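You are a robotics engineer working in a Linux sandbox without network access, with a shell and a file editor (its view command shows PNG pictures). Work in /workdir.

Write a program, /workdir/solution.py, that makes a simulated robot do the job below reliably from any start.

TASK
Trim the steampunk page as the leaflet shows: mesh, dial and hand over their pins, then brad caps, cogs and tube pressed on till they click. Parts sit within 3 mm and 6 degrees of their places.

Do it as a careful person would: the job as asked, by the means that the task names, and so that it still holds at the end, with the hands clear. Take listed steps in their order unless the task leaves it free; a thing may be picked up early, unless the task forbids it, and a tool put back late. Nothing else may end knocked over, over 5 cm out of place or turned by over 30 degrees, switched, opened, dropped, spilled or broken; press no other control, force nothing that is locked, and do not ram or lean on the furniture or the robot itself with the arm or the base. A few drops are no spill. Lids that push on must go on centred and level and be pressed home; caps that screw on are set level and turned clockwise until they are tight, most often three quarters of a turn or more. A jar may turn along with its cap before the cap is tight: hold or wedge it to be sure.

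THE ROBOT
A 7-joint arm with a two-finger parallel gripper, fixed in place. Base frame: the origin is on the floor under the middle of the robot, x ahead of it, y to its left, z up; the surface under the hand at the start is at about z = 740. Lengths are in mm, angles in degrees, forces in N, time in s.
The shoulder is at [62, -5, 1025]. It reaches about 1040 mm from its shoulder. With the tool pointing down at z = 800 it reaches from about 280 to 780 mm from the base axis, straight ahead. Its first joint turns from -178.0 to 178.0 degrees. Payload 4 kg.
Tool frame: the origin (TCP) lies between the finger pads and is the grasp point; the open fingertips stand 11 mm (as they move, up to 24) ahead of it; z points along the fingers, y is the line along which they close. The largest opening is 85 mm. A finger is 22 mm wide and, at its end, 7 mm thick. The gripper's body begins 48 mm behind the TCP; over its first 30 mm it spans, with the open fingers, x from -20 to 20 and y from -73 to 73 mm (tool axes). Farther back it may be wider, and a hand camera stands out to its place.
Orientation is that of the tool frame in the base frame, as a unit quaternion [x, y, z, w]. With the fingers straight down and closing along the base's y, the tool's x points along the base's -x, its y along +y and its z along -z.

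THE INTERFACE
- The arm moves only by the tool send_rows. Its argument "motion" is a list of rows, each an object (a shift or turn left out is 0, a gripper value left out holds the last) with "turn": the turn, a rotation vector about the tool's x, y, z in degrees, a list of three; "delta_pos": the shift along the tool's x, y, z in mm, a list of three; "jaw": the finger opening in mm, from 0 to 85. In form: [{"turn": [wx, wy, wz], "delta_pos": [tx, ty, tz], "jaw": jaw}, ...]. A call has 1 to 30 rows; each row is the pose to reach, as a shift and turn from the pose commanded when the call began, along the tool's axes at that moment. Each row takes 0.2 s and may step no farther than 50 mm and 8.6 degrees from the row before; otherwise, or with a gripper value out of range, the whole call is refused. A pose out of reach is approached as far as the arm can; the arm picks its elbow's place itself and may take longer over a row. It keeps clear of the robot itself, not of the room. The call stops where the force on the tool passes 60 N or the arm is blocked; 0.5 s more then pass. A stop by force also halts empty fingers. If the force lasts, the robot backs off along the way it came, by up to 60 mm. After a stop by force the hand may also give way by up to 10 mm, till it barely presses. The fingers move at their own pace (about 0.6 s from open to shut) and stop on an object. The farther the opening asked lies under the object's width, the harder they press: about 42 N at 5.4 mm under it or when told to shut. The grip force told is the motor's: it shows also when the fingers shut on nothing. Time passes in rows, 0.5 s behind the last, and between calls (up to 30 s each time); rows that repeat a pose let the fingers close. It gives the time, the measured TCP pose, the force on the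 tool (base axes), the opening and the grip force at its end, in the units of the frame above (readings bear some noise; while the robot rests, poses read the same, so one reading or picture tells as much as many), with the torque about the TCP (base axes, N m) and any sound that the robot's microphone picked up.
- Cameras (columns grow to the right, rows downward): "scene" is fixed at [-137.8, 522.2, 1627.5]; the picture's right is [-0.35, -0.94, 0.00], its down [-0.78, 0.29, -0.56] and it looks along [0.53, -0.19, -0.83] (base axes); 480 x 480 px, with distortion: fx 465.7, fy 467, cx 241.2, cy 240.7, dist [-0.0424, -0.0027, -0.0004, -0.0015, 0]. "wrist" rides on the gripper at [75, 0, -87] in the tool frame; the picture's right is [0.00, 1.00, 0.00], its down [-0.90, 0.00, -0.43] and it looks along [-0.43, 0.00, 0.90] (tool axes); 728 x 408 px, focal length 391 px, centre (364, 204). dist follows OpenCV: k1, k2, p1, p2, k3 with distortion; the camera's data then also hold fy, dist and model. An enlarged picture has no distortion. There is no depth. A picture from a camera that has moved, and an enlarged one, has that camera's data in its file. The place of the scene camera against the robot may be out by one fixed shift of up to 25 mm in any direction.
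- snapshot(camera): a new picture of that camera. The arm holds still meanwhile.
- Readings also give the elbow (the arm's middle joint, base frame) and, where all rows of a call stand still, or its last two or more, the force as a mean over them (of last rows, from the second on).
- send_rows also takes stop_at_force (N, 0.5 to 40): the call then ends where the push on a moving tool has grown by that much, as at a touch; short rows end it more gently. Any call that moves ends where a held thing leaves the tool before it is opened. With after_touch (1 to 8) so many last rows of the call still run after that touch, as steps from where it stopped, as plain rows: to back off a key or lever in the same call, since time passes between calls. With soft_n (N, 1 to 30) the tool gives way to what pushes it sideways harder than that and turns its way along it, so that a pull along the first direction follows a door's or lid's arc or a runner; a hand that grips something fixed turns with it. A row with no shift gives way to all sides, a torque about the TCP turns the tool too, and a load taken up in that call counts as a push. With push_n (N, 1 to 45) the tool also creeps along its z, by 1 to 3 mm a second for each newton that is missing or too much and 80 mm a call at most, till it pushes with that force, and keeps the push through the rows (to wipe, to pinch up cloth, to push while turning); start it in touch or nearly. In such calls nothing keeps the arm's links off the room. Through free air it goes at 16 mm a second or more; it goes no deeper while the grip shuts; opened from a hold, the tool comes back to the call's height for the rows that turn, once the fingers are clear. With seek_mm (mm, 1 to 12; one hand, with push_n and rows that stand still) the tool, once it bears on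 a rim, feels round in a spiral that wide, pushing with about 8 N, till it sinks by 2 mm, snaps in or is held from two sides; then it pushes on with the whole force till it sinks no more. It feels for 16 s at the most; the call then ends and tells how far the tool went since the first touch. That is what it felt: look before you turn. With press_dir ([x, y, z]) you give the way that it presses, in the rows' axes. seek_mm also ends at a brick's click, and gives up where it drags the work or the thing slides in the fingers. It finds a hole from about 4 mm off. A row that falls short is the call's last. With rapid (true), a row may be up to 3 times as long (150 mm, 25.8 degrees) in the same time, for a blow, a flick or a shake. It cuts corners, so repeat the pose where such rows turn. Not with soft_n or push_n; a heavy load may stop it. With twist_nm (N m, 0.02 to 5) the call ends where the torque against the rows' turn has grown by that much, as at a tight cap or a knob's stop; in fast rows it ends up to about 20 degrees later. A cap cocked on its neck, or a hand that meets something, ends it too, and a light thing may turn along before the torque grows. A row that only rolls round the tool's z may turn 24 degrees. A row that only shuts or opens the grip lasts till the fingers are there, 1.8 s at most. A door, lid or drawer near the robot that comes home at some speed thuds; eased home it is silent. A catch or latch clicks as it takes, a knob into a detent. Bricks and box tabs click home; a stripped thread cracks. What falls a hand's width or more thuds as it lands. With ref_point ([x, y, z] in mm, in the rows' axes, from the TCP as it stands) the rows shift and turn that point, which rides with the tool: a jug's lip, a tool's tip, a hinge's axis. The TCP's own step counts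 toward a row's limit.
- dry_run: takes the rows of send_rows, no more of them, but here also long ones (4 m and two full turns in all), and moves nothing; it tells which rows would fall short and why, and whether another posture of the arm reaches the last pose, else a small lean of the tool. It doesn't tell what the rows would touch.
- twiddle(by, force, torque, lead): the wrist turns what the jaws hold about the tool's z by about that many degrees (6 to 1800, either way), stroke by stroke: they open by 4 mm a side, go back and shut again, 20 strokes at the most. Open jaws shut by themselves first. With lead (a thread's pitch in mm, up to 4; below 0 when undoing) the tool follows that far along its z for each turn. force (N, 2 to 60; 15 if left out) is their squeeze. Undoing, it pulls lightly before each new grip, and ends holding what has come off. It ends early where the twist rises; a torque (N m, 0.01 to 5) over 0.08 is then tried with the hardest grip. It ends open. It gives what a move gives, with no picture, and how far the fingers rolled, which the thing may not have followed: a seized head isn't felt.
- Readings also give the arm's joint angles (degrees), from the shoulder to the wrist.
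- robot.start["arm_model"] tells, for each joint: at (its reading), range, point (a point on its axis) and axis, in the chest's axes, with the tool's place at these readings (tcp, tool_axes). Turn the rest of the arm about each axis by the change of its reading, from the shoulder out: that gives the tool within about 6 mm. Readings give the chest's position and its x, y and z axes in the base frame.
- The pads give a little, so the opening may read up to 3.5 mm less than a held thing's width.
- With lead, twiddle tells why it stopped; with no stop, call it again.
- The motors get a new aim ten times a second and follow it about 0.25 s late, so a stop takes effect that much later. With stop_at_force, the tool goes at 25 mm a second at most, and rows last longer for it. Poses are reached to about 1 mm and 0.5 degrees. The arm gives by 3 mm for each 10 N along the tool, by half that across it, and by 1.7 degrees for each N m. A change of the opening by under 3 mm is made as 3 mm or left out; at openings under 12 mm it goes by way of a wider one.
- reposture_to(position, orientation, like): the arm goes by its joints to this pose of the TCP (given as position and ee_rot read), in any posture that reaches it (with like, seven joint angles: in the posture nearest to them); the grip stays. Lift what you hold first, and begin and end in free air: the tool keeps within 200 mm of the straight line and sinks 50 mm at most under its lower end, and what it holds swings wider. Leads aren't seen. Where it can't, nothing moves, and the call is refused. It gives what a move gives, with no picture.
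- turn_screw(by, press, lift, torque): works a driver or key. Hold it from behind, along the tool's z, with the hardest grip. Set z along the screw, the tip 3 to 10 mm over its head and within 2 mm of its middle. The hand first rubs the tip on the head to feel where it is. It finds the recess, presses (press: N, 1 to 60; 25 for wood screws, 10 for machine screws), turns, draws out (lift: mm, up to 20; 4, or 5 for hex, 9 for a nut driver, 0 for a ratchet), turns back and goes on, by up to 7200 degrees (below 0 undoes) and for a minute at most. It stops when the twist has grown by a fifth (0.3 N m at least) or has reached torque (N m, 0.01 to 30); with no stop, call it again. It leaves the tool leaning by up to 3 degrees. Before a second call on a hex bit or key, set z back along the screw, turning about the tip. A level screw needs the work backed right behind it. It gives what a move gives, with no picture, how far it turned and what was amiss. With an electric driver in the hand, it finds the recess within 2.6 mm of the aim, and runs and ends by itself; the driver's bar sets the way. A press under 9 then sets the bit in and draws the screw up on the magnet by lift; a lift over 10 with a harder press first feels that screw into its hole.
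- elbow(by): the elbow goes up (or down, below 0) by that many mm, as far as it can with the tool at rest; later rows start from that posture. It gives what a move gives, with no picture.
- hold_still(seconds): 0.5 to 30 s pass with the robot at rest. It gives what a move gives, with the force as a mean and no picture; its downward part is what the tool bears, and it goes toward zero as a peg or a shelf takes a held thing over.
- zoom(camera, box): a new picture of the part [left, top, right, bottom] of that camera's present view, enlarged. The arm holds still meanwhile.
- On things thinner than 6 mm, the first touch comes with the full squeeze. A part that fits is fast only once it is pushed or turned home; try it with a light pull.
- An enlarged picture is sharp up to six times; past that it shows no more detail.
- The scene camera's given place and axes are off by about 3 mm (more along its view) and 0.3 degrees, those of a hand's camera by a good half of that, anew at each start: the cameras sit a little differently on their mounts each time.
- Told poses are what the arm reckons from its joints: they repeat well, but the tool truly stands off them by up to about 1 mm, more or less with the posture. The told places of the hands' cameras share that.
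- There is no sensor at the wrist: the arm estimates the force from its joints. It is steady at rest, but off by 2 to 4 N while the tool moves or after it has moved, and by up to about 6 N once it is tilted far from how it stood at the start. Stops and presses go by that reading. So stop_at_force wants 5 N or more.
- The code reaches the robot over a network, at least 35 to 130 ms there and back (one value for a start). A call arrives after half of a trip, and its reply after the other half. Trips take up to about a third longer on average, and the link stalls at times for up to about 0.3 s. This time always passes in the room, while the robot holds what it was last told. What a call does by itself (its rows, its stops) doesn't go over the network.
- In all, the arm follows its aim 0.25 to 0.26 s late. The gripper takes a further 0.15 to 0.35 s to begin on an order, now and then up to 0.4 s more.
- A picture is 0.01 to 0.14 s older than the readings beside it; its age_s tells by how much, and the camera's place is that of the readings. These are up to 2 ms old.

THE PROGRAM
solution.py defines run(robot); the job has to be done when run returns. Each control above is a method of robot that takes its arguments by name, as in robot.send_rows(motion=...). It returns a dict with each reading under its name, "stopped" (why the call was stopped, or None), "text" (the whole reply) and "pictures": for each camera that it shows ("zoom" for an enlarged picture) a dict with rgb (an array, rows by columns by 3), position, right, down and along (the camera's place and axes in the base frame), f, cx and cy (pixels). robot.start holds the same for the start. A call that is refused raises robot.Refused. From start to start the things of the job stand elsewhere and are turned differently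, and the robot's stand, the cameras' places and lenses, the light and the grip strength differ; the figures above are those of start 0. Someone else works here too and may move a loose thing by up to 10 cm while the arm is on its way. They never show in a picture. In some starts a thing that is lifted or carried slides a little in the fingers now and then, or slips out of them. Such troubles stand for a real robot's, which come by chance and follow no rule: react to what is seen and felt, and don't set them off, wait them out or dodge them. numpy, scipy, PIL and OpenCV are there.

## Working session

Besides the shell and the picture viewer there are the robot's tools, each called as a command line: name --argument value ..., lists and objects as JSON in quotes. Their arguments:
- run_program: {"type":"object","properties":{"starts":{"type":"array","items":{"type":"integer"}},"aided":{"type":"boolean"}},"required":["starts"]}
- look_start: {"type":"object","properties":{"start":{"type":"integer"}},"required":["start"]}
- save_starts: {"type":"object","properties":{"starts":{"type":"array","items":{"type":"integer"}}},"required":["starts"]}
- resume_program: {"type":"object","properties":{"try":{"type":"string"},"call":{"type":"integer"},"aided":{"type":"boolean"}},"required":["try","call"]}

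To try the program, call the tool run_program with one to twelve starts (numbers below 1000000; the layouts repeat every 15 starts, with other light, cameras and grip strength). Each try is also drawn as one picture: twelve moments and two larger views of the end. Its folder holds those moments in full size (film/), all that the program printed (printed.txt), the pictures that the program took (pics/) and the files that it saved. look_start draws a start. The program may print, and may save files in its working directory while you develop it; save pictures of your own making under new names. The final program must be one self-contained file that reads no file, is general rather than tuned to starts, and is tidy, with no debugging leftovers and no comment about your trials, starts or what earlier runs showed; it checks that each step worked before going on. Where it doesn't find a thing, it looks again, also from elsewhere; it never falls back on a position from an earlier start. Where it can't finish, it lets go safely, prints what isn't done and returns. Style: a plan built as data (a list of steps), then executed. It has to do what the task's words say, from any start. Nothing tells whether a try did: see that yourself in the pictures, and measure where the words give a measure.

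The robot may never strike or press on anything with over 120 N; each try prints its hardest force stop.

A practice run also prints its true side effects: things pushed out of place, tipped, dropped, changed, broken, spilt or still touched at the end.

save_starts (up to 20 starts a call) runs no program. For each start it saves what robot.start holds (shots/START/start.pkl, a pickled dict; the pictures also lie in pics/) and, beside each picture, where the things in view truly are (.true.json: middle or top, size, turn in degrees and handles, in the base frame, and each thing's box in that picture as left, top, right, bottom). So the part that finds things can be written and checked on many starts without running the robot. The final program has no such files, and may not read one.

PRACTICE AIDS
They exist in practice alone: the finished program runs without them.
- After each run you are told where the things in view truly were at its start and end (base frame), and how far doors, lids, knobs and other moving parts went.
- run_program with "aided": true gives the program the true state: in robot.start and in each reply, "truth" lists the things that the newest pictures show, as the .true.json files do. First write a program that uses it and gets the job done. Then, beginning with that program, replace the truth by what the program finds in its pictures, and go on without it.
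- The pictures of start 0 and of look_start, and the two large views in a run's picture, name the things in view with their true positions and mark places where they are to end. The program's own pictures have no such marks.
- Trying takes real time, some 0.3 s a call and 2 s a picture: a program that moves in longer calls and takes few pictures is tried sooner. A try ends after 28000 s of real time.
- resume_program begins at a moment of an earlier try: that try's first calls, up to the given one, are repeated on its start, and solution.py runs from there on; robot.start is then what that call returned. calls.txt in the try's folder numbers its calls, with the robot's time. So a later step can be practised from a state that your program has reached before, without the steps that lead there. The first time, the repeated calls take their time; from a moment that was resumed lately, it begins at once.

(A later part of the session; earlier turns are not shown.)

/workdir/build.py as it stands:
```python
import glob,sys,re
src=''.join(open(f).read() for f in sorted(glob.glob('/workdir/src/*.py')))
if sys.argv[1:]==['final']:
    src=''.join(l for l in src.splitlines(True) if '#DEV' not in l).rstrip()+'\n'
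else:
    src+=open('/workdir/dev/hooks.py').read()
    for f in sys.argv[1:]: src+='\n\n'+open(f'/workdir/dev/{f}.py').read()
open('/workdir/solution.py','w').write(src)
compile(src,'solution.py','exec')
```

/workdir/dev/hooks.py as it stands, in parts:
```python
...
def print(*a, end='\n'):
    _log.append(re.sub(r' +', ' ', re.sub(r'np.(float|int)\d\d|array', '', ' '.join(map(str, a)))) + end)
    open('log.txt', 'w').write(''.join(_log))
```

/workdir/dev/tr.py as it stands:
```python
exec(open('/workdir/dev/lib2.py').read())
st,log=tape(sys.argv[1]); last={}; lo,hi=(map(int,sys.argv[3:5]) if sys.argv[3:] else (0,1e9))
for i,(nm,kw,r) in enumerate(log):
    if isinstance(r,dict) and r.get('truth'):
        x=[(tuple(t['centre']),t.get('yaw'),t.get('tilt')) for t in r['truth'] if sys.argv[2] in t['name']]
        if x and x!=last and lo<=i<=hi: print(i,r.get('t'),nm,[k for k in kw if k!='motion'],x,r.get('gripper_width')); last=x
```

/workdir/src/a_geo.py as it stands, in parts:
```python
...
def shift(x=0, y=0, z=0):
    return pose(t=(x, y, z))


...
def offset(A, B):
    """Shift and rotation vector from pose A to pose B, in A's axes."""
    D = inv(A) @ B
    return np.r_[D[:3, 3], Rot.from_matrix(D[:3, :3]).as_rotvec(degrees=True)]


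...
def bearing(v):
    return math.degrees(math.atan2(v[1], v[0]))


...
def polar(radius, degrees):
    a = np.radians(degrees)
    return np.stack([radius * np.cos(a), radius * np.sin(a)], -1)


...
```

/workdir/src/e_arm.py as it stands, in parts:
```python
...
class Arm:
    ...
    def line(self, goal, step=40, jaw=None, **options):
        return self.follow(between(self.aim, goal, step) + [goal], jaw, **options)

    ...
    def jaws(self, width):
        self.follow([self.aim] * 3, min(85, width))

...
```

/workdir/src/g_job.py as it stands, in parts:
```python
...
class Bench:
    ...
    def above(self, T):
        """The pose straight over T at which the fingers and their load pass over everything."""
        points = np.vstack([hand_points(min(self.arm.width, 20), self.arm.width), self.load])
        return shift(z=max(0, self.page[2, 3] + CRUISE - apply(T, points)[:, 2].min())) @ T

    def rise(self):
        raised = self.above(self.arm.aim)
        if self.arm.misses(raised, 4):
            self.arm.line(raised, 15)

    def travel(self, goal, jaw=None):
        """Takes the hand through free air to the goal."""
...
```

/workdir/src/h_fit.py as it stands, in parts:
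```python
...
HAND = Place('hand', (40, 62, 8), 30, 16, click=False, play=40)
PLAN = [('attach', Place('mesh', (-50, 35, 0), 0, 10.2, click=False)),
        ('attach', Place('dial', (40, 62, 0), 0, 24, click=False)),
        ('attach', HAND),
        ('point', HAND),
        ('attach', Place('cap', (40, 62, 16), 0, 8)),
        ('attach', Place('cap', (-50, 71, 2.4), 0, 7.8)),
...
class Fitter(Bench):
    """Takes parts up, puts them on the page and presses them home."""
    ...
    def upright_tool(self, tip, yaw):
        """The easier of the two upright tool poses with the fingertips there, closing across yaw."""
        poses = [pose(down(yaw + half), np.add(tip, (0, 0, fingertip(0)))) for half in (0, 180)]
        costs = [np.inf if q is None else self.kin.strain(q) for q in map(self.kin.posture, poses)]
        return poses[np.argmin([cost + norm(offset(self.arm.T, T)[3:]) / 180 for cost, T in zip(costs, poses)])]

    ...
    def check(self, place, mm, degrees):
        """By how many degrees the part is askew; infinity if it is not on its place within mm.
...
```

```bash
cd /workdir && for s in 39 36; do echo "#### $s"; sed '/== final/,$d' runs/017_start$s/log.txt | grep -v "^ *elbow\| seen \| pre \| page \| gripped\|stopped in row" | cut -c1-120;  OMP_NUM_THREADS=1 python dev/tr.py 017_start$s 'red watch' 130 400| cut -c1-100; done
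```

```text
#### 39
calibrated [-0.07 -0.29 0.94 -0.07 0.12 -0.1 ] [307.58 483.49 752.58] [ -0.12 -0.03 -44.96] 0.46 [2100, 2318, 1862, 1964
== attach tube 32.5 3
 hunch small cog 0.20 [-125. -149. 3.]
 close tube 0.46 [-294.5 192.8 -6.4] tilt 90
 close tube 0.47 [-295. 193. -6.2] tilt 90
 grip cost 5.00 None
 grip cost 9.00 None
 grip cost 9.00 None
 shove 22.91 30.0 [[-327.0, 201.0, -6.0], [-309.0, 182.0, -6.0]]
 shoved [-2. 0.7 -1.5 0.1 -0.2 0.1] [0.2, 2.2, 2.7]
 travel 29 0 [-1.1 1.1 1.4 0.3 0.1 -0.1] [ 5. -0. 20. 2. -21. -0. 7.] None
 close tube 0.70 [-280.8 177.9 -6.1] tilt 90
 grip cost 1.68 ((20.0), (0.0), (19), ([ 0. , -0. , -0.79]), (1.4), (10.4))
 gauge 0.86 [ 0.1 0.5 -0.2] [ 0.3 0.1 -0. ]
 down [ 0.3 -0. -0.2] [0.5, -0.1, -1.5]
 check 0.82 [-0.2 -0.6 0.1] [-0. 0. 0.] [ 0.1 0.2 -0.2] [0.8]
 touch [ 0.4 0.3 -0.5] [2.8, 0.4, 1.8]
 push 10 [-0.1 0.1 -0.4] [0.0, -0.2, 11.2]
 push 17 [-0. 0.5 -0.9] [-0.1, 0.0, 16.5]
 ! snap [-0.6, -0.9, 25.6]
 push 24 [ 0. 0.6 -1. ] [-0.6, -0.9, 25.6]
 eased [0.2 0.5 0.1] [-0.6, 1.0, 2.0]
== attach dial 161.8 20
 close dial 0.96 [185.3 123.9 -0.1] tilt 0
 grip cost 0.86 ((0.0), (0.0), (66), ([ 0. , 0. , -2.22]), (1.5), (1.4))
 gauge 0.87 [-0.8 -0.1 -0.2] [-0.2 0.2 0. ]
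 down [-0.4 0.2 0.2] [-0.8, 0.5, 0.6]
 check 0.89 [0.6 0.2 0.4] [ 0. -0.1 0.2] [ 0.2 0.1 -0.3] [0.86 0.89]
== yaw18 hand 218.4 26
== attach hand 218.4 26
 close hand 0.84 [205.2 51.1 0. ] tilt 0
 grip cost 0.80 ((0.0), (0.0), (23.4), ([ 0. , 0. , -2.9]), (1.0), (1.1))
 gauge 0.87 [-1.1 -0. 0. ] [-0.3 -0.6 -0.5]
 down [-0.2 0.2 -0.1] [-0.5, -1.6, -0.9]
 check 0.78 [-0.5 0. 0.5] [-1.5 0.8 -1.1] [-0.3 0.1 -0.2] [0.75]
== yaw30 hand 257.6 31
== point hand 257.6 31
 check 0.86 [-0.4 -0.1 0. ] [ -0.2 -0.9 -12.7] [ 0.1 -0.2 -0.3] [0.83]
 check 0.81 [-0.3 -0. 0. ] [ -0.2 -0.7 -12.7] [ 0.1 -0.2 -0.2] [0.78]
 pointing 0.0 [-0.1 -0.1 0.3 0.1 -0. 0.1] [0.3, 0.2, 0.0]
 shut 7.6 0.1 [-0.3 0.1 -0.1 0. 0. 0.1] [0.1, -0.6, 0.7]
 check 0.85 [-0.2 0.3 0.1] [ 0.2 -1.3 -3.1] [-0.2 0.3 -0.2] [0.82]
 check 0.74 [-0.2 0.4 0.2] [ 0.8 -0.6 -3.1] [-0.1 0.2 -0.1] [0.7]
 pointing 2.184399002805162 [-0.2 0.3 0.4 0. 0.1 0.1] [0.2, -1.8, -1.2]
 shut 7.6 0.4 [-0.3 0.2 0. 0. 0.1 0.1] [-0.2, -1.7, 0.4]
 check 0.77 [-0.2 0.1 0.2] [-0.7 -0.4 3. ] [-0.2 0.3 -0.3] [0.75]
== attach cap 304.7 33
 close cap 0.82 [ -6.7 -163.4 -7. ] tilt 0
 grip cost 0.53 ((0.0), (0.0), (24.6), ([ 0. , 0. , -3.59]), (1.2), (1.2))
 gauge 0.79 [-0.3 0.5 0.4] [-0.1 0.4 0. ]
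 down [0.1 0.2 0.9] [0.0, -0.5, -0.8]
 check 0.90 [ 0.4 -0.1 1.7] [ 0.8 -0.3 0. ] [ 0.2 -0.1 0.1] [0.9]
 touch [ 0.3 -0. 2.2] [-1.1, 1.2, 2.7]
 push 10 [ 0.1 0.3 -0.5] [-1.2, 1.7, 10.2]
 push 17 [ 0.1 0.3 -0.7] [-0.3, 2.1, 17.4]
 ! snap [-0.1, 0.5, 24.8]
 push 24 [-0.3 0.3 -1.7] [-0.1, 0.5, 24.8]
 eased [-0.4 0.2 -1.3] [-1.1, 0.3, 3.3]
== yaw45 hand 368.0 36
== point hand 368.0 36
 check 0.87 [-0.4 0.1 0.4] [ 0. 0.1 -11.8] [ 0.1 0.2 -0.3] [0.74]
 check 0.75 [-0.2 0. 0. ] [ -0.4 -0. -11.9] [ 0.2 0.1 -0.1] [0.61]
 pointing 0.0 [-0.5 0.3 0.5 0. -0.1 -0.1] [-0.1, -0.3, -2.2]
 shut 6.8 0.0 [-0.1 -0. -0.3 0. -0.1 -0.1] [-0.5, 0.0, -0.1]
 check 0.87 [-0. -0.5 0.3] [-3.9 -0.4 -1.2] [ 0.2 -0. -0. ] [0.8]
== yaw36 hand 393.2 37
== point hand 393.2 37
 check 0.90 [-0. -0.6 0.4] [-4.1 -0.7 7.9] [-0. -0.1 0.3] [0.82]
 check 0.83 [ 0.1 -0.5 0.2] [-2.7 -1.4 7.6] [-0.1 -0. 0.2] [0.74]
 pointing 0.0 [-0.1 -0.5 0.3 -0.2 -0.1 -0.1] [-1.1, -0.7, -1.4]
 shut 7.3 0.1 [-0.1 -0.3 -0.2 0.2 -0.1 -0.1] [0.0, -1.5, -0.4]
 check 0.92 [-0.3 -0.5 0.5] [-3.7 -0.1 0.2] [0.2 0.1 0.3] [0.83]
== yaw30 hand 418.1 39
== point hand 418.1 39
 check 0.90 [-0.4 -0.4 0.4] [-1.4 -0.1 6.6] [ 0.2 -0.1 -0.1] [0.81]
 check 0.80 [-0.3 -0.4 0.2] [-1.8 -0.1 6.7] [ 0.3 -0.1 0.2] [0.7]
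 pointing 0.0 [-0.1 -0.1 0.3 -0.1 -0.1 0.1] [0.2, 0.0, 0.3]
 shut 7.6 0.1 [-0.2 -0.2 -0.1 -0. -0.1 0.1] [-0.3, 1.0, 1.4]
 check 0.86 [-0.2 -0.3 0.9] [-0.2 0.4 2. ] [ 0.4 -0.2 0.3] [0.77]
#### 36
calibrated [-0.05 -0.43 -2.38 -0.01 0.11 -0. ] [342.57 519.77 752.99] [ -0.04 -0. -44.91] 0.32 [2083, 2271, 1817, 2048, 
== attach tube 31.5 3
 close tube 0.75 [-289.9 91.3 2.9] tilt 90
 grip cost 1.95 ((20.0), (20.0), (24), ([0. , 0. , 1.31]), (0.9), (8.7))
 gauge 0.85 [0.1 0.1 0.1] [-0. -0.1 0. ]
 down [-0.5 -0.1 -0. ] [1.4, -0.4, -1.0]
 check 0.73 [-0. 0. -0.6] [ 0.4 -1.2 -0. ] [-0. -0. -0.1] [0.64]
 touch [ 0.4 0.8 -0.4] [0.3, -0.6, 3.9]
 push 10 [-0.4 -0.5 -0.3] [1.7, -0.7, 10.3]
 push 17 [-0.5 -0.4 -0.5] [0.2, -1.5, 18.0]
 ! snap [0.0, -2.1, 24.6]
 push 24 [-0.2 -0.2 -0.5] [0.0, -2.1, 24.6]
 eased [ 0.1 -0. -0.1] [0.5, -1.0, 1.8]
== attach dial 109.9 12
 close dial 0.88 [153.3 95.1 -0.1] tilt 0
 grip cost 0.86 ((0.0), (0.0), (66), ([ 0. , 0. , -2.22]), (1.5), (1.4))
 gauge 0.87 [0.2 0. 0.1] [0. 0.1 0. ]
 down [ 0.4 -0.3 0.1] [-1.1, -1.0, 1.8]
 check 0.81 [0.5 0.2 0.4] [ 0.5 -0.2 0.2] [-0. 0.1 -0.1] [0.78 0.81]
== yaw18 hand 165.9 19
== attach hand 165.9 19
 close hand 0.87 [245.6 132.7 0. ] tilt 0
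 grip cost 0.84 ((0.0), (0.0), (23.4), ([ 0. , 0. , -2.9]), (1.0), (0.8))
 gauge 0.90 [-1. -0.4 0.4] [0.5 0.1 0.7]
 down [-0. -0.1 -0.9] [-0.9, -0.2, 1.3]
 check 0.86 [ 0.4 -0.3 -0. ] [-0.9 -1.2 0.9] [ 0.3 0.1 -0.4] [0.82]
== yaw30 hand 211.1 23
== point hand 211.1 23
 check 0.78 [ 0.2 -0.2 0.3] [ -0.8 -0.9 -11.5] [ 0.3 0.3 -0. ] [0.74]
 check 0.80 [ 0.4 -0.3 0.1] [ -0.7 -1. -11.5] [0.2 0.3 0. ] [0.76]
 pointing 0.0 [-0.4 0.1 -0.1 -0.1 0. 0. ] [0.4, -1.1, -0.6]
 shut 7.6 0.0 [-0.4 0.1 -0.1 -0.1 0. 0. ] [0.4, -1.0, -0.7]
 check 0.83 [-0.1 0.4 0.1] [ 0.6 -1.1 -1.2] [ 0.3 0.1 -0.2] [0.8]
== attach cap 236.7 24
 close cap 0.85 [204.9 -70.2 2. ] tilt 0
 grip cost 0.52 ((0.0), (0.0), (24.6), ([ 0. , 0. , -3.59]), (1.2), (1.2))
 gauge 0.86 [-0.4 0.5 0.3] [-0. -0.7 0. ]
 down [0.4 0.4 1.5] [-0.5, 0.2, 2.8]
 check 0.79 [0.3 0.3 1.6] [ 0.5 -1.6 0. ] [ 0.4 0.5 -0.4] [0.79]
 touch [-0.4 -0.3 2.3] [-0.3, -0.4, 0.9]
 push 10 [ 0. 0.1 -0.4] [0.1, -0.4, 10.3]
 push 17 [-0.5 0.3 -0.6] [-0.1, -0.4, 18.2]
 ! snap [0.6, -0.4, 23.8]
 push 24 [-0.1 -0.1 -1.8] [0.6, -0.4, 23.8]
 eased [-0.1 0. -1.5] [0.3, -1.4, 3.6]
== yaw45 hand 289.1 27
== point hand 289.1 27
 check 0.64 [ 0.3 -1.1 -3.7] [-11.4 -12.3 -14.1] [ 0.4 0.3 -0.1] [0.49]
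 check 0.84 [-0.3 0.4 0.5] [ 0.7 0.2 -16.8] [ 0.3 0.3 -0.1] [0.71]
 pointing 0.0 [-0.2 0.1 -0.6 0. 0. -0.1] [-1.6, -1.2, 0.5]
 shut 7.6 0.6 [ 0.5 -0.2 -2.2 -0. 0.1 -0.1] [-0.3, -1.1, 1.4]
 check 0.81 [-0.2 -0.3 0.7] [ -0.3 0.8 -12.5] [ 0. 0.3 -0.4] [0.72]
 check 0.79 [ 0. -0.4 0. ] [ -2.2 -1. -12.3] [ 0.2 0.3 -0.1] [0.69]
 pointing 0.0 [ 0.3 -0.5 -0.6 0. -0.2 -0.1] [-0.1, -1.4, 1.1]
 shut 7.2 0.0 [ 0.2 -0.5 -0.6 -0.2 0.2 -0.1] [-0.8, 0.1, -0.2]
 check 0.87 [-0.3 -0.2 0.6] [-0.6 -0.3 1. ] [ 0.1 0.3 -0.1] [0.79]
== yaw36 hand 334.8 29
== point hand 334.8 29
 check 0.88 [-0.3 -0.4 0.4] [-0.9 -0.2 10. ] [ 0. 0.3 -0.1] [0.79]
 check 0.86 [-0.3 -0.4 0.3] [-1.6 -0.5 10.1] [ 0.1 0.3 -0.1] [0.76]
 pointing 0.0 [-0.2 0.3 0.7 -0.1 -0.2 -0.2] [0.0, -0.2, 0.8]
 shut 7.2 0.5 [-0. 0.1 -0.2 -0.1 0.2 -0.2] [0.0, 0.5, -0.4]
 check 0.92 [-0.4 -0.2 0.4] [ 0.1 -0.1 -3.9] [-0. 0.3 -0.2] [0.83]
 check 0.84 [-0.3 -0.4 0.3] [-1.8 -0.4 -3.1] [ 0. 0.2 -0. ] [0.73]
 pointing 2.1945684565673576 [-0.1 -0.5 0.3 -0.2 0.1 0.2] [-0.7, 0.1, -0.1]
 shut 7.2 0.0 [-0. -0.3 -0. 0.4 0.2 0.2] [-2.3, -0.1, 0.0]
 check 0.89 [0.3 0. 0.4] [ 0.1 -0.3 13.5] [ 0.1 0.4 -0.1] [0.81]
 check 0.83 [ 0.3 -0. 0.4] [-1.1 -0.6 13.6] [ 0.1 0.4 -0.1] [0.74]
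 pointing 2.1945684565673576 [ 0.2 0.2 0.4 -0.2 -0.2 0.1] [-0.2, -0.7, -0.9]
 shut 7.2 0.1 [ 0.3 0.2 -0. 0.2 -0.1 -0.1] [-0.5, -1.8, -1.7]
 check 0.89 [-0.2 -0.4 0.7] [-1.3 -0.2 9.2] [ 0.2 0.2 -0. ] [0.81]
 check 0.85 [-0.1 -0.4 0.6] [-1.2 -0.4 9.1] [ 0.2 0.2 -0. ] [0.75]
 pointing 2.1945684565673576 [ 0.7 0.3 0.3 -0.2 0.1 -0.1] [-0.5, -0.4, -0.3]
 shut 7.6 0.0 [ 0.8 0.2 -0. -0.1 0.1 -0.1] [-0.7, -0.2, 0.4]
 check 0.74 [ 0.3 -0. -0. ] [-0.4 -2.5 2.6] [-0.1 0. -0.1] [0.66]
== yaw30 hand 421.1 34
== point hand 421.1 34
 check 0.87 [-0.1 0.4 0.4] [ 3. -0.4 7.5] [ 0.2 0.2 -0.1] [0.78]
 check 0.80 [-0.1 0.3 0.2] [ 2. -0.9 7.7] [ 0.1 0.2 -0.1] [0.7]
 pointing 0.0 [-0.2 -0.1 0.4 0.1 -0. 0. ] [-0.6, 0.2, 0.2]
 shut 7.9 0.1 [-0.1 -0.1 -0. 0.1 -0. 0. ] [-0.5, 0.4, 0.1]
 check 0.91 [-0.5 0.2 0.3] [ 1.8 -0.2 -0. ] [-0.1 0.3 -0.2] [0.82]Traceback (most recent call last):
  File "/workdir/dev/tr.py", line 2, in <module>
    st,log=tape(sys.argv[1]); last={}; lo,hi=(map(int,sys.argv[3:5]) if sys.argv[3:] else (0,1e9))
           ~~~~^^^^^^^^^^^^^
  File "<string>", line 53, in tape
IndexError: list index out of range
Traceback (most recent call last):
  File "/workdir/dev/tr.py", line 2, in <module>
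    st,log=tape(sys.argv[1]); last={}; lo,hi=(map(int,sys.argv[3:5]) if sys.argv[3:] else (0,1e9))
           ~~~~^^^^^^^^^^^^^
  File "<string>", line 53, in tape
IndexError: list index out of range
```

```bash
cd /workdir && ls -la runs/017_start36 runs/016_start36 | head -40; cat runs/017_start36/printed.txt | tail; df -h /workdir /tmp; du -sh runs; tail -5 runs/017_start36/log.txt
```

```text
runs/016_start36:
total 53564
drwxr-xr-x  4 agent agent     4096 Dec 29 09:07 .
drwxr-xr-x 40 agent agent     4096 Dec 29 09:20 ..
-rw-r--r--  1 agent agent     8908 Jan  1  1970 calls.txt
drwxr-xr-x  2 agent agent     4096 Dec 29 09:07 film
-rw-r--r--  1 agent agent  1316746 Jan  1  1970 film.png
-rw-r--r--  1 agent agent    10313 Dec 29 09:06 log.txt
drwxr-xr-x  2 agent agent    12288 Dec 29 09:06 pics
-rw-r--r--  1 agent agent        0 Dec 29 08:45 printed.txt
-rw-r--r--  1 agent agent    83531 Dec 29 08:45 solution.py
-rw-r--r--  1 agent agent 53392747 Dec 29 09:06 tape.pkl

runs/017_start36:
total 1380
drwxr-xr-x  4 agent agent    4096 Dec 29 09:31 .
drwxr-xr-x 40 agent agent    4096 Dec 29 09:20 ..
-rw-r--r--  1 agent agent    5912 Jan  1  1970 calls.txt
drwxr-xr-x  2 agent agent    4096 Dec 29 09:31 film
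-rw-r--r--  1 agent agent 1278727 Jan  1  1970 film.png
-rw-r--r--  1 agent agent    6026 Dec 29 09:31 log.txt
drwxr-xr-x  2 agent agent   12288 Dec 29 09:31 pics
-rw-r--r--  1 agent agent       0 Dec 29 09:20 printed.txt
-rw-r--r--  1 agent agent   87569 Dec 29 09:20 solution.py
Filesystem      Size  Used Avail Use% Mounted on
/dev/vda        252G  4.3G   77G   6% /
/dev/vda        252G  4.3G   77G   6% /
2.7G	runs
 check 0.80 [0. 0. 0.1] [-0.3 -0.2 -0. ] [-0.3 0.3 -0.4] [0.77]
 check 0.87 [-0.1 0. 0.4] [ 0.3 -0.1 -0. ] [-0. 0.4 0. ] [0.83 0.87]
 check 0.88 [-0.5 0.3 0.7] [ 2.1 -0.2 0.1] [ 0.3 0.3 -0.1] [0.79]
 check 0.79 [ 0.4 -0.2 0.5] [ 0.6 -1.5 -0. ] [-0. 0.3 -0.1] [0.79]
The page is trimmed.
```

```bash
cd /workdir && ls -la runs/017_start39 | head -12; ls runs/017_start36/pics | wc -l; ls runs/017_start36/pics | tail -8; tail -5 runs/017_start36/calls.txt; du -sh runs/* | sort -h | tail -30; find / -name "tape.pkl" -newer solution.py 2>/dev/null
```

```text
total 1328
drwxr-xr-x  4 agent agent    4096 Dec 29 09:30 .
drwxr-xr-x 40 agent agent    4096 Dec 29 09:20 ..
-rw-r--r--  1 agent agent    5485 Jan  1  1970 calls.txt
drwxr-xr-x  2 agent agent    4096 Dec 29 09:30 film
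-rw-r--r--  1 agent agent 1235894 Jan  1  1970 film.png
-rw-r--r--  1 agent agent    6093 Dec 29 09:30 log.txt
drwxr-xr-x  2 agent agent    4096 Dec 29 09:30 pics
-rw-r--r--  1 agent agent       0 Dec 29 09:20 printed.txt
-rw-r--r--  1 agent agent   87569 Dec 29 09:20 solution.py
192
328_zoom.json
328_zoom.png
330_zoom.json
330_zoom.png
333_zoom.json
333_zoom.png
335_zoom.json
335_zoom.png
292 458.9 s zoom
293 460.6 s send_rows
294 460.6 s zoom
295 466.5 s send_rows
296 466.6 s zoom
48M	runs/009_start19
49M	runs/009_start15
49M	runs/009_start16
49M	runs/009_start17
49M	runs/009_start23
49M	runs/009_start27
50M	runs/008_start11
51M	runs/008_start5
51M	runs/008_start9
51M	runs/009_start22
51M	runs/009_start28
52M	runs/009_start18
52M	runs/009_start21
52M	runs/009_start25
57M	runs/005_start3
64M	runs/012_start0
66M	runs/004_start10
94M	runs/016_start39
99M	runs/014_start13
100M	runs/014_start1
105M	runs/015_start11
105M	runs/016_start36
107M	runs/016_start42
112M	runs/016_start34
113M	runs/014_start11
115M	runs/013_start2
118M	runs/014_start5
120M	runs/015_start5
142M	runs/013_start1
311M	runs/013_start0
```

```bash
cd /workdir && grep -n -B3 -A2 "2.2 -0. 0.1" runs/017_start36/log.txt | cut -c1-150; cat > dev/x1.py <<'EOF'
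def _true(self):
    t = [t for t in self.robot.last_truth if 'red watch' in t['name']][0]
    return '%.0f/%.0f' % (t['yaw'] - bearing(self.page[:3, 0]), t['tilt'])
def trial(self, place):
    arm, seat = self.arm, self.seat(place)
    rng = np.random.default_rng(len(_log))
    self.check(place, 3, 50)
    hub = self.fitted[place].T[:2, 3]
    for k in range(10):
        goal = 30 + rng.choice([-1, 1]) * rng.uniform(2, 6)
        gap, dz = [(7.8, 0.2), (9, 0.2), (12.1, 0.2), (7.8, -0.8), (9, -0.8)][k % 5]
        yaw = bearing(self.page[:3, 0]) + goal
        at = self.upright_tool((*(hub + polar(20, yaw)), seat[2, 3] + dz), yaw)
        out = [_true(self)]
        if k == 0: self.travel(self.above(at), 28)
        arm.line(shift(z=14) @ at, jaw=28)
        stop = arm.line(at, 2); out.append(_true(self))
        arm.jaws(gap); out.append(_true(self)); w = arm.width; e = offset(at, arm.T)[:3].round(1); f = arm.reply['contact_force']
        if k % 2: arm.jaws(18); out.append('o' + _true(self))
        arm.line(shift(z=10) @ arm.aim, 2); out.append('u' + _true(self))
        print('goal %.1f gap %.1f dz %.1f' % (goal, gap, dz), out, w, e, f, stop)
    self.rise()
Fitter.trial = trial
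P = PLAN[:]
PLAN[:] = [P[1], P[2], ('trial', HAND), P[4], ('trial', HAND), ('trial', HAND)]
EOF
python build.py main x1
```

```text
74- check 0.64 [ 0.3 -1.1 -3.7] [-11.4 -12.3 -14.1] [ 0.4 0.3 -0.1] [0.49]
75- check 0.84 [-0.3 0.4 0.5] [ 0.7 0.2 -16.8] [ 0.3 0.3 -0.1] [0.71]
76- pointing 0.0 [-0.2 0.1 -0.6 0. 0. -0.1] [-1.6, -1.2, 0.5]
77: shut 7.6 0.6 [ 0.5 -0.2 -2.2 -0. 0.1 -0.1] [-0.3, -1.1, 1.4]
78- check 0.81 [-0.2 -0.3 0.7] [ -0.3 0.8 -12.5] [ 0. 0.3 -0.4] [0.72]
79- check 0.79 [ 0. -0.4 0. ] [ -2.2 -1. -12.3] [ 0.2 0.3 -0.1] [0.69]
```

run_program --starts '[36,34]' --aided true

```text
start 36: the program ran to its end; ended at 478 s after 285 calls; force stops 0; side effects: none; picture: runs/018_start36/film.png
truly, at the start (base frame, mm): stiffened mesh patch middle [272.0, 682.0, 758.0], turned -45.0 degrees; pocket watch dial middle [519.0, 479.0, 753.0], turned -148.0 degrees; red watch hand middle [610.0, 440.0, 753.0], turned 49.0 degrees; silver brad cap middle [475.0, 218.0, 755.0], turned 174.0 degrees; silver brad cap middle [405.0, 415.0, 755.0], turned 93.0 degrees; silver brad cap middle [438.0, 325.0, 755.0], turned -148.0 degrees; large page cog middle [166.0, 556.0, 756.0], turned -171.0 degrees; middle page cog middle [103.0, 687.0, 756.0], turned -108.0 degrees; small page cog middle [124.0, 755.0, 752.0], turned 138.0 degrees; teal glitter tube middle [202.0, 789.0, 756.0], turned -132.0 degrees; mesh-printed board page middle [343.0, 520.0, 763.0], turned -45.0 degrees; page project board middle [343.0, 520.0, 748.0], turned -45.0 degrees
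truly, at the end (base frame, mm): stiffened mesh patch middle [272.0, 682.0, 758.0], turned -45.0 degrees; pocket watch dial middle [420.0, 540.0, 757.0], turned -46.0 degrees; red watch hand middle [423.0, 533.0, 765.0], turned -16.0 degrees; silver brad cap middle [475.0, 218.0, 755.0], turned 174.0 degrees; silver brad cap middle [405.0, 415.0, 755.0], turned 93.0 degrees; silver brad cap middle [415.0, 535.0, 775.0], turned -7.0 degrees; large page cog middle [166.0, 556.0, 756.0], turned -171.0 degrees; middle page cog middle [103.0, 687.0, 756.0], turned -108.0 degrees; small page cog middle [123.0, 755.0, 752.0], turned 138.0 degrees; teal glitter tube middle [201.0, 790.0, 756.0], turned -132.0 degrees; mesh-printed board page middle [343.0, 520.0, 763.0], turned -45.0 degrees; page project board middle [343.0, 520.0, 748.0], turned -45.0 degrees; page leaflet middle [588.0, 694.0, 873.0], turned -37.0 degrees

start 34: the program ran to its end; ended at 487 s after 288 calls; force stops 0; side effects: none; picture: runs/018_start34/film.png
truly, at the start (base frame, mm): stiffened mesh patch middle [525.0, 190.0, 758.0], turned -90.0 degrees; pocket watch dial middle [606.0, -275.0, 753.0], turned 153.0 degrees; red watch hand middle [558.0, -199.0, 753.0], turned -14.0 degrees; silver brad cap middle [296.0, 71.0, 746.0], turned -36.0 degrees; silver brad cap middle [302.0, 12.0, 746.0], turned 114.0 degrees; silver brad cap middle [347.0, -282.0, 755.0], turned 88.0 degrees; large page cog middle [413.0, -131.0, 756.0], turned 22.0 degrees; middle page cog middle [494.0, 332.0, 756.0], turned 161.0 degrees; small page cog middle [296.0, 153.0, 747.0], turned -10.0 degrees; teal glitter tube middle [567.0, 266.0, 756.0], turned -38.0 degrees; mesh-printed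 board page middle [460.0, 25.0, 763.0], turned -90.0 degrees; page project board middle [460.0, 25.0, 748.0], turned -90.0 degrees; page leaflet middle [793.0, -51.0, 873.0], turned -82.0 degrees
truly, at the end (base frame, mm): stiffened mesh patch middle [525.0, 190.0, 758.0], turned -90.0 degrees; pocket watch dial middle [530.0, -14.0, 757.0], turned -90.0 degrees; red watch hand middle [527.0, -22.0, 765.0], turned -61.0 degrees; silver brad cap middle [522.0, -15.0, 775.0], turned 23.0 degrees; silver brad cap middle [302.0, 12.0, 746.0], turned 114.0 degrees; silver brad cap middle [347.0, -282.0, 755.0], turned 88.0 degrees; large page cog middle [413.0, -131.0, 756.0], turned 22.0 degrees; middle page cog middle [494.0, 332.0, 756.0], turned 161.0 degrees; small page cog middle [296.0, 153.0, 747.0], turned -10.0 degrees; teal glitter tube middle [567.0, 266.0, 756.0], turned -38.0 degrees; mesh-printed board page middle [460.0, 25.0, 763.0], turned -90.0 degrees; page project board middle [460.0, 25.0, 748.0], turned -90.0 degrees; page leaflet middle [793.0, -51.0, 873.0], turned -82.0 degrees
```

```bash
cd /workdir && for s in 36 34; do echo "#### $s"; grep "==\|goal\|TROUBLE\|push\|snap" runs/018_start$s/log.txt | tr -d "'" | cut -c1-150; done
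```

```text
#### 36
== attach dial 32.2 3
== attach hand 103.9 15
== trial hand 149.0 20
goal 24.5 gap 7.8 dz 0.2 [30/0, 30/0, 28/0, u27/0] 7.6 [-0.1 0.5 -0.1] [-0.4, -1.8, -1.3] None
goal 27.0 gap 9.0 dz 0.2 [27/0, 27/0, 26/0, o26/0, u26/0] 9.4 [-0.1 0.2 -0.1] [0.0, -1.3, 0.6] None
goal 26.1 gap 12.1 dz 0.2 [26/0, 26/0, 26/0, u26/0] 11.9 [ 0.3 -0.1 0. ] [-0.4, 0.3, 0.0] None
goal 35.2 gap 7.8 dz -0.8 [26/0, 26/0, 34/0, o36/0, u36/0] 8.3 [-0.2 0.3 -1. ] [0.4, -0.3, 2.0] None
goal 24.4 gap 9.0 dz -0.8 [36/0, 36/0, 28/0, u24/0] 8.6 [-0.3 0.2 -1. ] [0.2, 1.0, 2.6] None
goal 34.1 gap 7.8 dz 0.2 [24/0, 24/0, 33/0, o30/0, u30/0] 7.6 [0. 0. 0.] [-2.3, 1.3, 0.5] None
goal 35.6 gap 9.0 dz 0.2 [30/0, 30/0, 31/0, u31/0] 9.4 [-0.4 0.2 -0.1] [0.6, 1.2, 0.4] None
goal 34.7 gap 12.1 dz 0.2 [31/0, 31/0, 31/0, o31/0, u31/0] 12.2 [-0.1 0.2 0. ] [-0.4, -0.7, -0.6] None
goal 27.3 gap 7.8 dz -0.8 [31/0, 31/0, 29/0, u28/0] 8.3 [-0.1 -0. -1.1] [0.7, 0.1, 0.8] None
goal 35.5 gap 9.0 dz -0.8 [28/0, 29/0, 29/0, o29/0, u29/0] 9.7 [-0.3 -0.6 -0.9] [-0.5, -1.9, 1.4] None
== attach cap 232.4 20
 push 10 [-0.3 -0.3 -0.4] [1.1, 0.8, 9.6]
 push 17 [-0.5 0.1 -0.7] [1.3, -0.7, 17.1]
 push 24 [-0.4 -0.1 -0.9] [0.4, 0.3, 25.3]
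 ! snap [0.8, -0.4, 33.3]
 push 31 [-0.4 -0.2 -1.9] [0.8, -0.4, 33.3]
== trial hand 299.6 22
goal 32.5 gap 7.8 dz 0.2 [29/0, 29/0, 30/2, u30/0] 7.2 [ 0.4 0. -0.6] [0.9, -0.3, 0.1] None
goal 25.9 gap 9.0 dz 0.2 [30/0, 30/0, 29/2, o18/0, u18/0] 8.6 [ 0.2 -0.2 -0.9] [-0.2, -0.1, 0.2] None
goal 34.4 gap 12.1 dz 0.2 [18/0, 18/0, 26/0, u26/0] 11.5 [0.1 0.1 0. ] [-0.5, 0.4, 0.1] None
goal 26.3 gap 7.8 dz -0.8 [26/0, 26/0, 24/0, o25/0, u25/0] 7.2 [-0.2 0.1 -1. ] [-1.1, 2.2, 1.4] None
goal 33.4 gap 9.0 dz -0.8 [25/0, 25/0, 30/0, u30/0] 8.6 [-0.4 0.3 -1.1] [1.2, 0.4, -0.4] None
goal 27.6 gap 7.8 dz 0.2 [30/0, 30/0, 27/0, o27/0, u27/0] 7.6 [-0.1 -0.5 -0.1] [-1.4, -0.1, 0.2] None
goal 27.1 gap 9.0 dz 0.2 [27/0, 27/0, 27/0, u27/0] 9.4 [-0.1 -0.2 0. ] [-0.7, 0.2, -0.5] None
goal 32.0 gap 12.1 dz 0.2 [27/0, 27/0, 27/0, o27/0, u27/0] 12.2 [-0.1 -0.2 0. ] [0.7, -1.5, 1.1] None
goal 35.4 gap 7.8 dz -0.8 [27/0, 27/0, 30/0, u30/0] 8.6 [-0.3 0.4 -1.1] [-0.8, -0.2, 1.1] None
goal 35.9 gap 9.0 dz -0.8 [30/0, 30/0, 30/0, o30/0, u30/0] 9.7 [-0.8 -0.3 -1. ] [0.6, -1.1, 2.5] None
== trial hand 382.5 23
goal 27.7 gap 7.8 dz 0.2 [30/0, 30/0, 30/0, u30/0] 8.3 [-0.5 -0.1 0. ] [-1.4, 0.1, -2.1] None
goal 35.7 gap 9.0 dz 0.2 [30/0, 30/0, 40/0, o43/0, u43/0] 8.6 [-0.4 0.3 0.1] [-0.2, -0.4, 0.1] None
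goal 27.7 gap 12.1 dz 0.2 [43/0, 43/0, 37/0, u37/0] 11.5 [ 0.1 -0. 0. ] [-1.2, 0.2, -0.4] None
goal 27.5 gap 7.8 dz -0.8 [37/0, 37/0, 29/0, o29/0, u29/0] 6.8 [-0.2 0.5 -1. ] [0.3, -0.2, 1.7] None
goal 26.5 gap 9.0 dz -0.8 [29/0, 29/1, 29/0, u27/0] 7.9 [-0. -0. -0.9] [0.5, 0.4, 0.2] None
goal 27.6 gap 7.8 dz 0.2 [27/0, 27/0, 28/0, o29/0, u29/0] 7.9 [0.1 0.1 0. ] [0.4, 0.0, -0.9] None
goal 34.0 gap 9.0 dz 0.2 [29/0, 29/0, 32/0, u32/0] 8.3 [ 0.1 -0.1 0. ] [-0.5, -0.7, 0.1] None
goal 34.5 gap 12.1 dz 0.2 [32/0, 32/0, 32/0, o32/0, u32/0] 12.2 [ 0.1 0.3 -0.4] [-1.5, 0.1, 0.0] None
goal 27.8 gap 7.8 dz -0.8 [32/0, 32/0, 32/0, u31/0] 8.6 [ 0.5 0.2 -1. ] [-0.8, -1.6, 0.5] None
goal 24.2 gap 9.0 dz -0.8 [31/0, 29/0, 26/0, o29/1, u29/0] 9.7 [ 0.2 0.1 -0.9] [-1.1, -1.0, -0.5] None
== final 464.8 23
#### 34
== attach dial 44.3 3
== attach hand 122.9 15
== trial hand 174.1 19
goal 34.8 gap 7.8 dz 0.2 [31/0, 31/0, 32/0, u32/0] 7.9 [-0.2 -0. 0.1] [1.4, -0.7, 1.4] None
goal 35.8 gap 9.0 dz 0.2 [32/0, 32/0, 33/0, o33/0, u33/0] 7.9 [-0.1 0.2 -0.1] [0.3, -1.4, -0.3] None
goal 25.2 gap 12.1 dz 0.2 [33/0, 33/0, 32/0, u31/0] 12.1 [-0. -0.2 0.4] [1.1, -1.3, 0.1] None
goal 24.3 gap 7.8 dz -0.8 [31/0, 31/0, 27/0, o26/0, u26/0] 7.9 [ 0.1 0.1 -0.3] [0.5, -0.4, 2.2] None
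goal 33.4 gap 9.0 dz -0.8 [26/0, 26/0, 29/0, u29/0] 8.4 [-0. -0.4 -0.4] [0.4, -2.0, 0.8] None
goal 25.6 gap 7.8 dz 0.2 [29/0, 29/0, 28/0, o28/0, u28/0] 8.8 [ 0. -0. 0.1] [1.2, -1.8, 1.0] None
goal 32.4 gap 9.0 dz 0.2 [28/0, 28/0, 32/0, u32/0] 9.2 [-0.1 0.3 -0.5] [1.0, -1.6, 1.0] None
goal 32.4 gap 12.1 dz 0.2 [32/0, 32/0, 32/0, o32/0, u32/0] 12.3 [ 0.3 -0.1 0.3] [0.6, -0.6, 1.1] None
goal 27.8 gap 7.8 dz -0.8 [32/0, 32/0, 27/0, u25/0] 6.8 [-0.3 -0.2 -0.5] [2.6, -1.3, 1.4] None
goal 32.2 gap 9.0 dz -0.8 [25/0, 25/0, 26/0, o27/0, u27/0] 9.7 [ 0.1 -0.3 -0.5] [0.8, 0.0, 1.7] None
== attach cap 255.2 20
 push 10 [-0.1 0.3 -0.4] [2.2, -2.0, 10.0]
 push 17 [ 0.2 -0. -0.6] [0.8, -1.4, 17.7]
 push 24 [ 0.2 -0.1 -0.9] [1.0, -1.5, 24.7]
 ! snap [0.1, -0.7, 32.5]
 push 31 [-0.3 0.2 -1.8] [0.1, -0.7, 32.5]
== trial hand 312.6 23
goal 34.1 gap 7.8 dz 0.2 [27/0, 27/0, 29/0, u29/0] 8.8 [-0.3 -0.4 -0. ] [0.0, -0.7, 0.1] None
goal 25.0 gap 9.0 dz 0.2 [29/0, 29/0, 29/0, o29/0, u29/0] 9.2 [ 0.2 -0. 0.4] [0.9, -2.0, 0.5] None
goal 27.2 gap 12.1 dz 0.2 [29/0, 29/0, 29/0, u29/0] 12.3 [ 0.2 -0.2 -0. ] [1.8, -0.3, 2.0] None
goal 32.2 gap 7.8 dz -0.8 [29/0, 29/0, 32/0, o29/0, u29/0] 6.8 [-0.5 0. -0.3] [2.1, -0.4, 4.0] None
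goal 32.8 gap 9.0 dz -0.8 [29/0, 29/0, 30/0, u30/0] 9.9 [-0.4 0.1 -0.6] [2.3, -1.2, 2.0] None
goal 34.4 gap 7.8 dz 0.2 [30/0, 30/0, 31/2, o31/0, u31/0] 7.9 [-0.1 0.2 -0.6] [0.4, -1.0, 1.1] None
goal 24.8 gap 9.0 dz 0.2 [31/0, 31/0, 30/0, u30/0] 9.9 [0.4 0.4 0.4] [-0.9, -1.1, 1.4] None
goal 26.5 gap 12.1 dz 0.2 [30/0, 30/0, 30/0, o30/0, u30/0] 12.1 [ 0.3 -0.4 0.1] [-0.1, -0.8, 0.5] None
goal 25.4 gap 7.8 dz -0.8 [30/0, 30/0, 27/0, u25/0] 7.7 [-0.2 0.3 -0.5] [0.7, -0.9, 3.3] None
goal 24.4 gap 9.0 dz -0.8 [25/0, 25/0, 25/0, o25/0, u25/0] 9.7 [-0.4 -0.3 -0.4] [1.2, -0.4, 1.0] None
== trial hand 393.7 24
goal 32.2 gap 7.8 dz 0.2 [25/0, 25/0, 29/2, u29/0] 7.7 [-0.5 0.2 -0.5] [1.4, -1.1, 0.9] None
goal 25.5 gap 9.0 dz 0.2 [29/0, 29/0, 26/0, o29/0, u29/0] 8.8 [-0.4 -0.3 0.4] [0.3, -0.7, 0.9] None
goal 26.6 gap 12.1 dz 0.2 [29/0, 29/0, 29/0, u29/0] 12.1 [0.1 0.3 0.5] [1.2, -1.0, 1.2] None
goal 27.0 gap 7.8 dz -0.8 [29/0, 29/0, 26/0, o29/0, u29/0] 7.9 [-0.1 -0.2 -0.4] [0.5, -1.1, 2.4] None
goal 26.4 gap 9.0 dz -0.8 [29/0, 29/0, 30/0, u29/0] 9.9 [ 0.2 -0. -0.4] [0.4, -1.4, 1.3] None
goal 33.5 gap 7.8 dz 0.2 [29/0, 29/0, 31/0, o31/0, u31/0] 7.7 [-0.2 -0.2 0.1] [0.9, -0.5, 0.2] None
goal 34.0 gap 9.0 dz 0.2 [31/0, 31/0, 31/0, u31/0] 9.7 [0.1 0.2 0.3] [0.4, -0.6, 1.2] None
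goal 34.3 gap 12.1 dz 0.2 [31/0, 31/0, 31/0, o31/0, u31/0] 11.7 [ 0.1 -0.1 0.5] [1.0, -1.1, 1.5] None
goal 33.6 gap 7.8 dz -0.8 [31/0, 31/0, 33/0, u30/0] 7.3 [-0.3 0.5 -0.3] [1.6, -1.2, 2.0] None
goal 34.1 gap 9.0 dz -0.8 [30/0, 29/0, 32/0, o29/0, u29/0] 8.4 [-0.2 -0.1 -0.2] [1.2, -1.0, 2.6] None
== final 474.9 24
```

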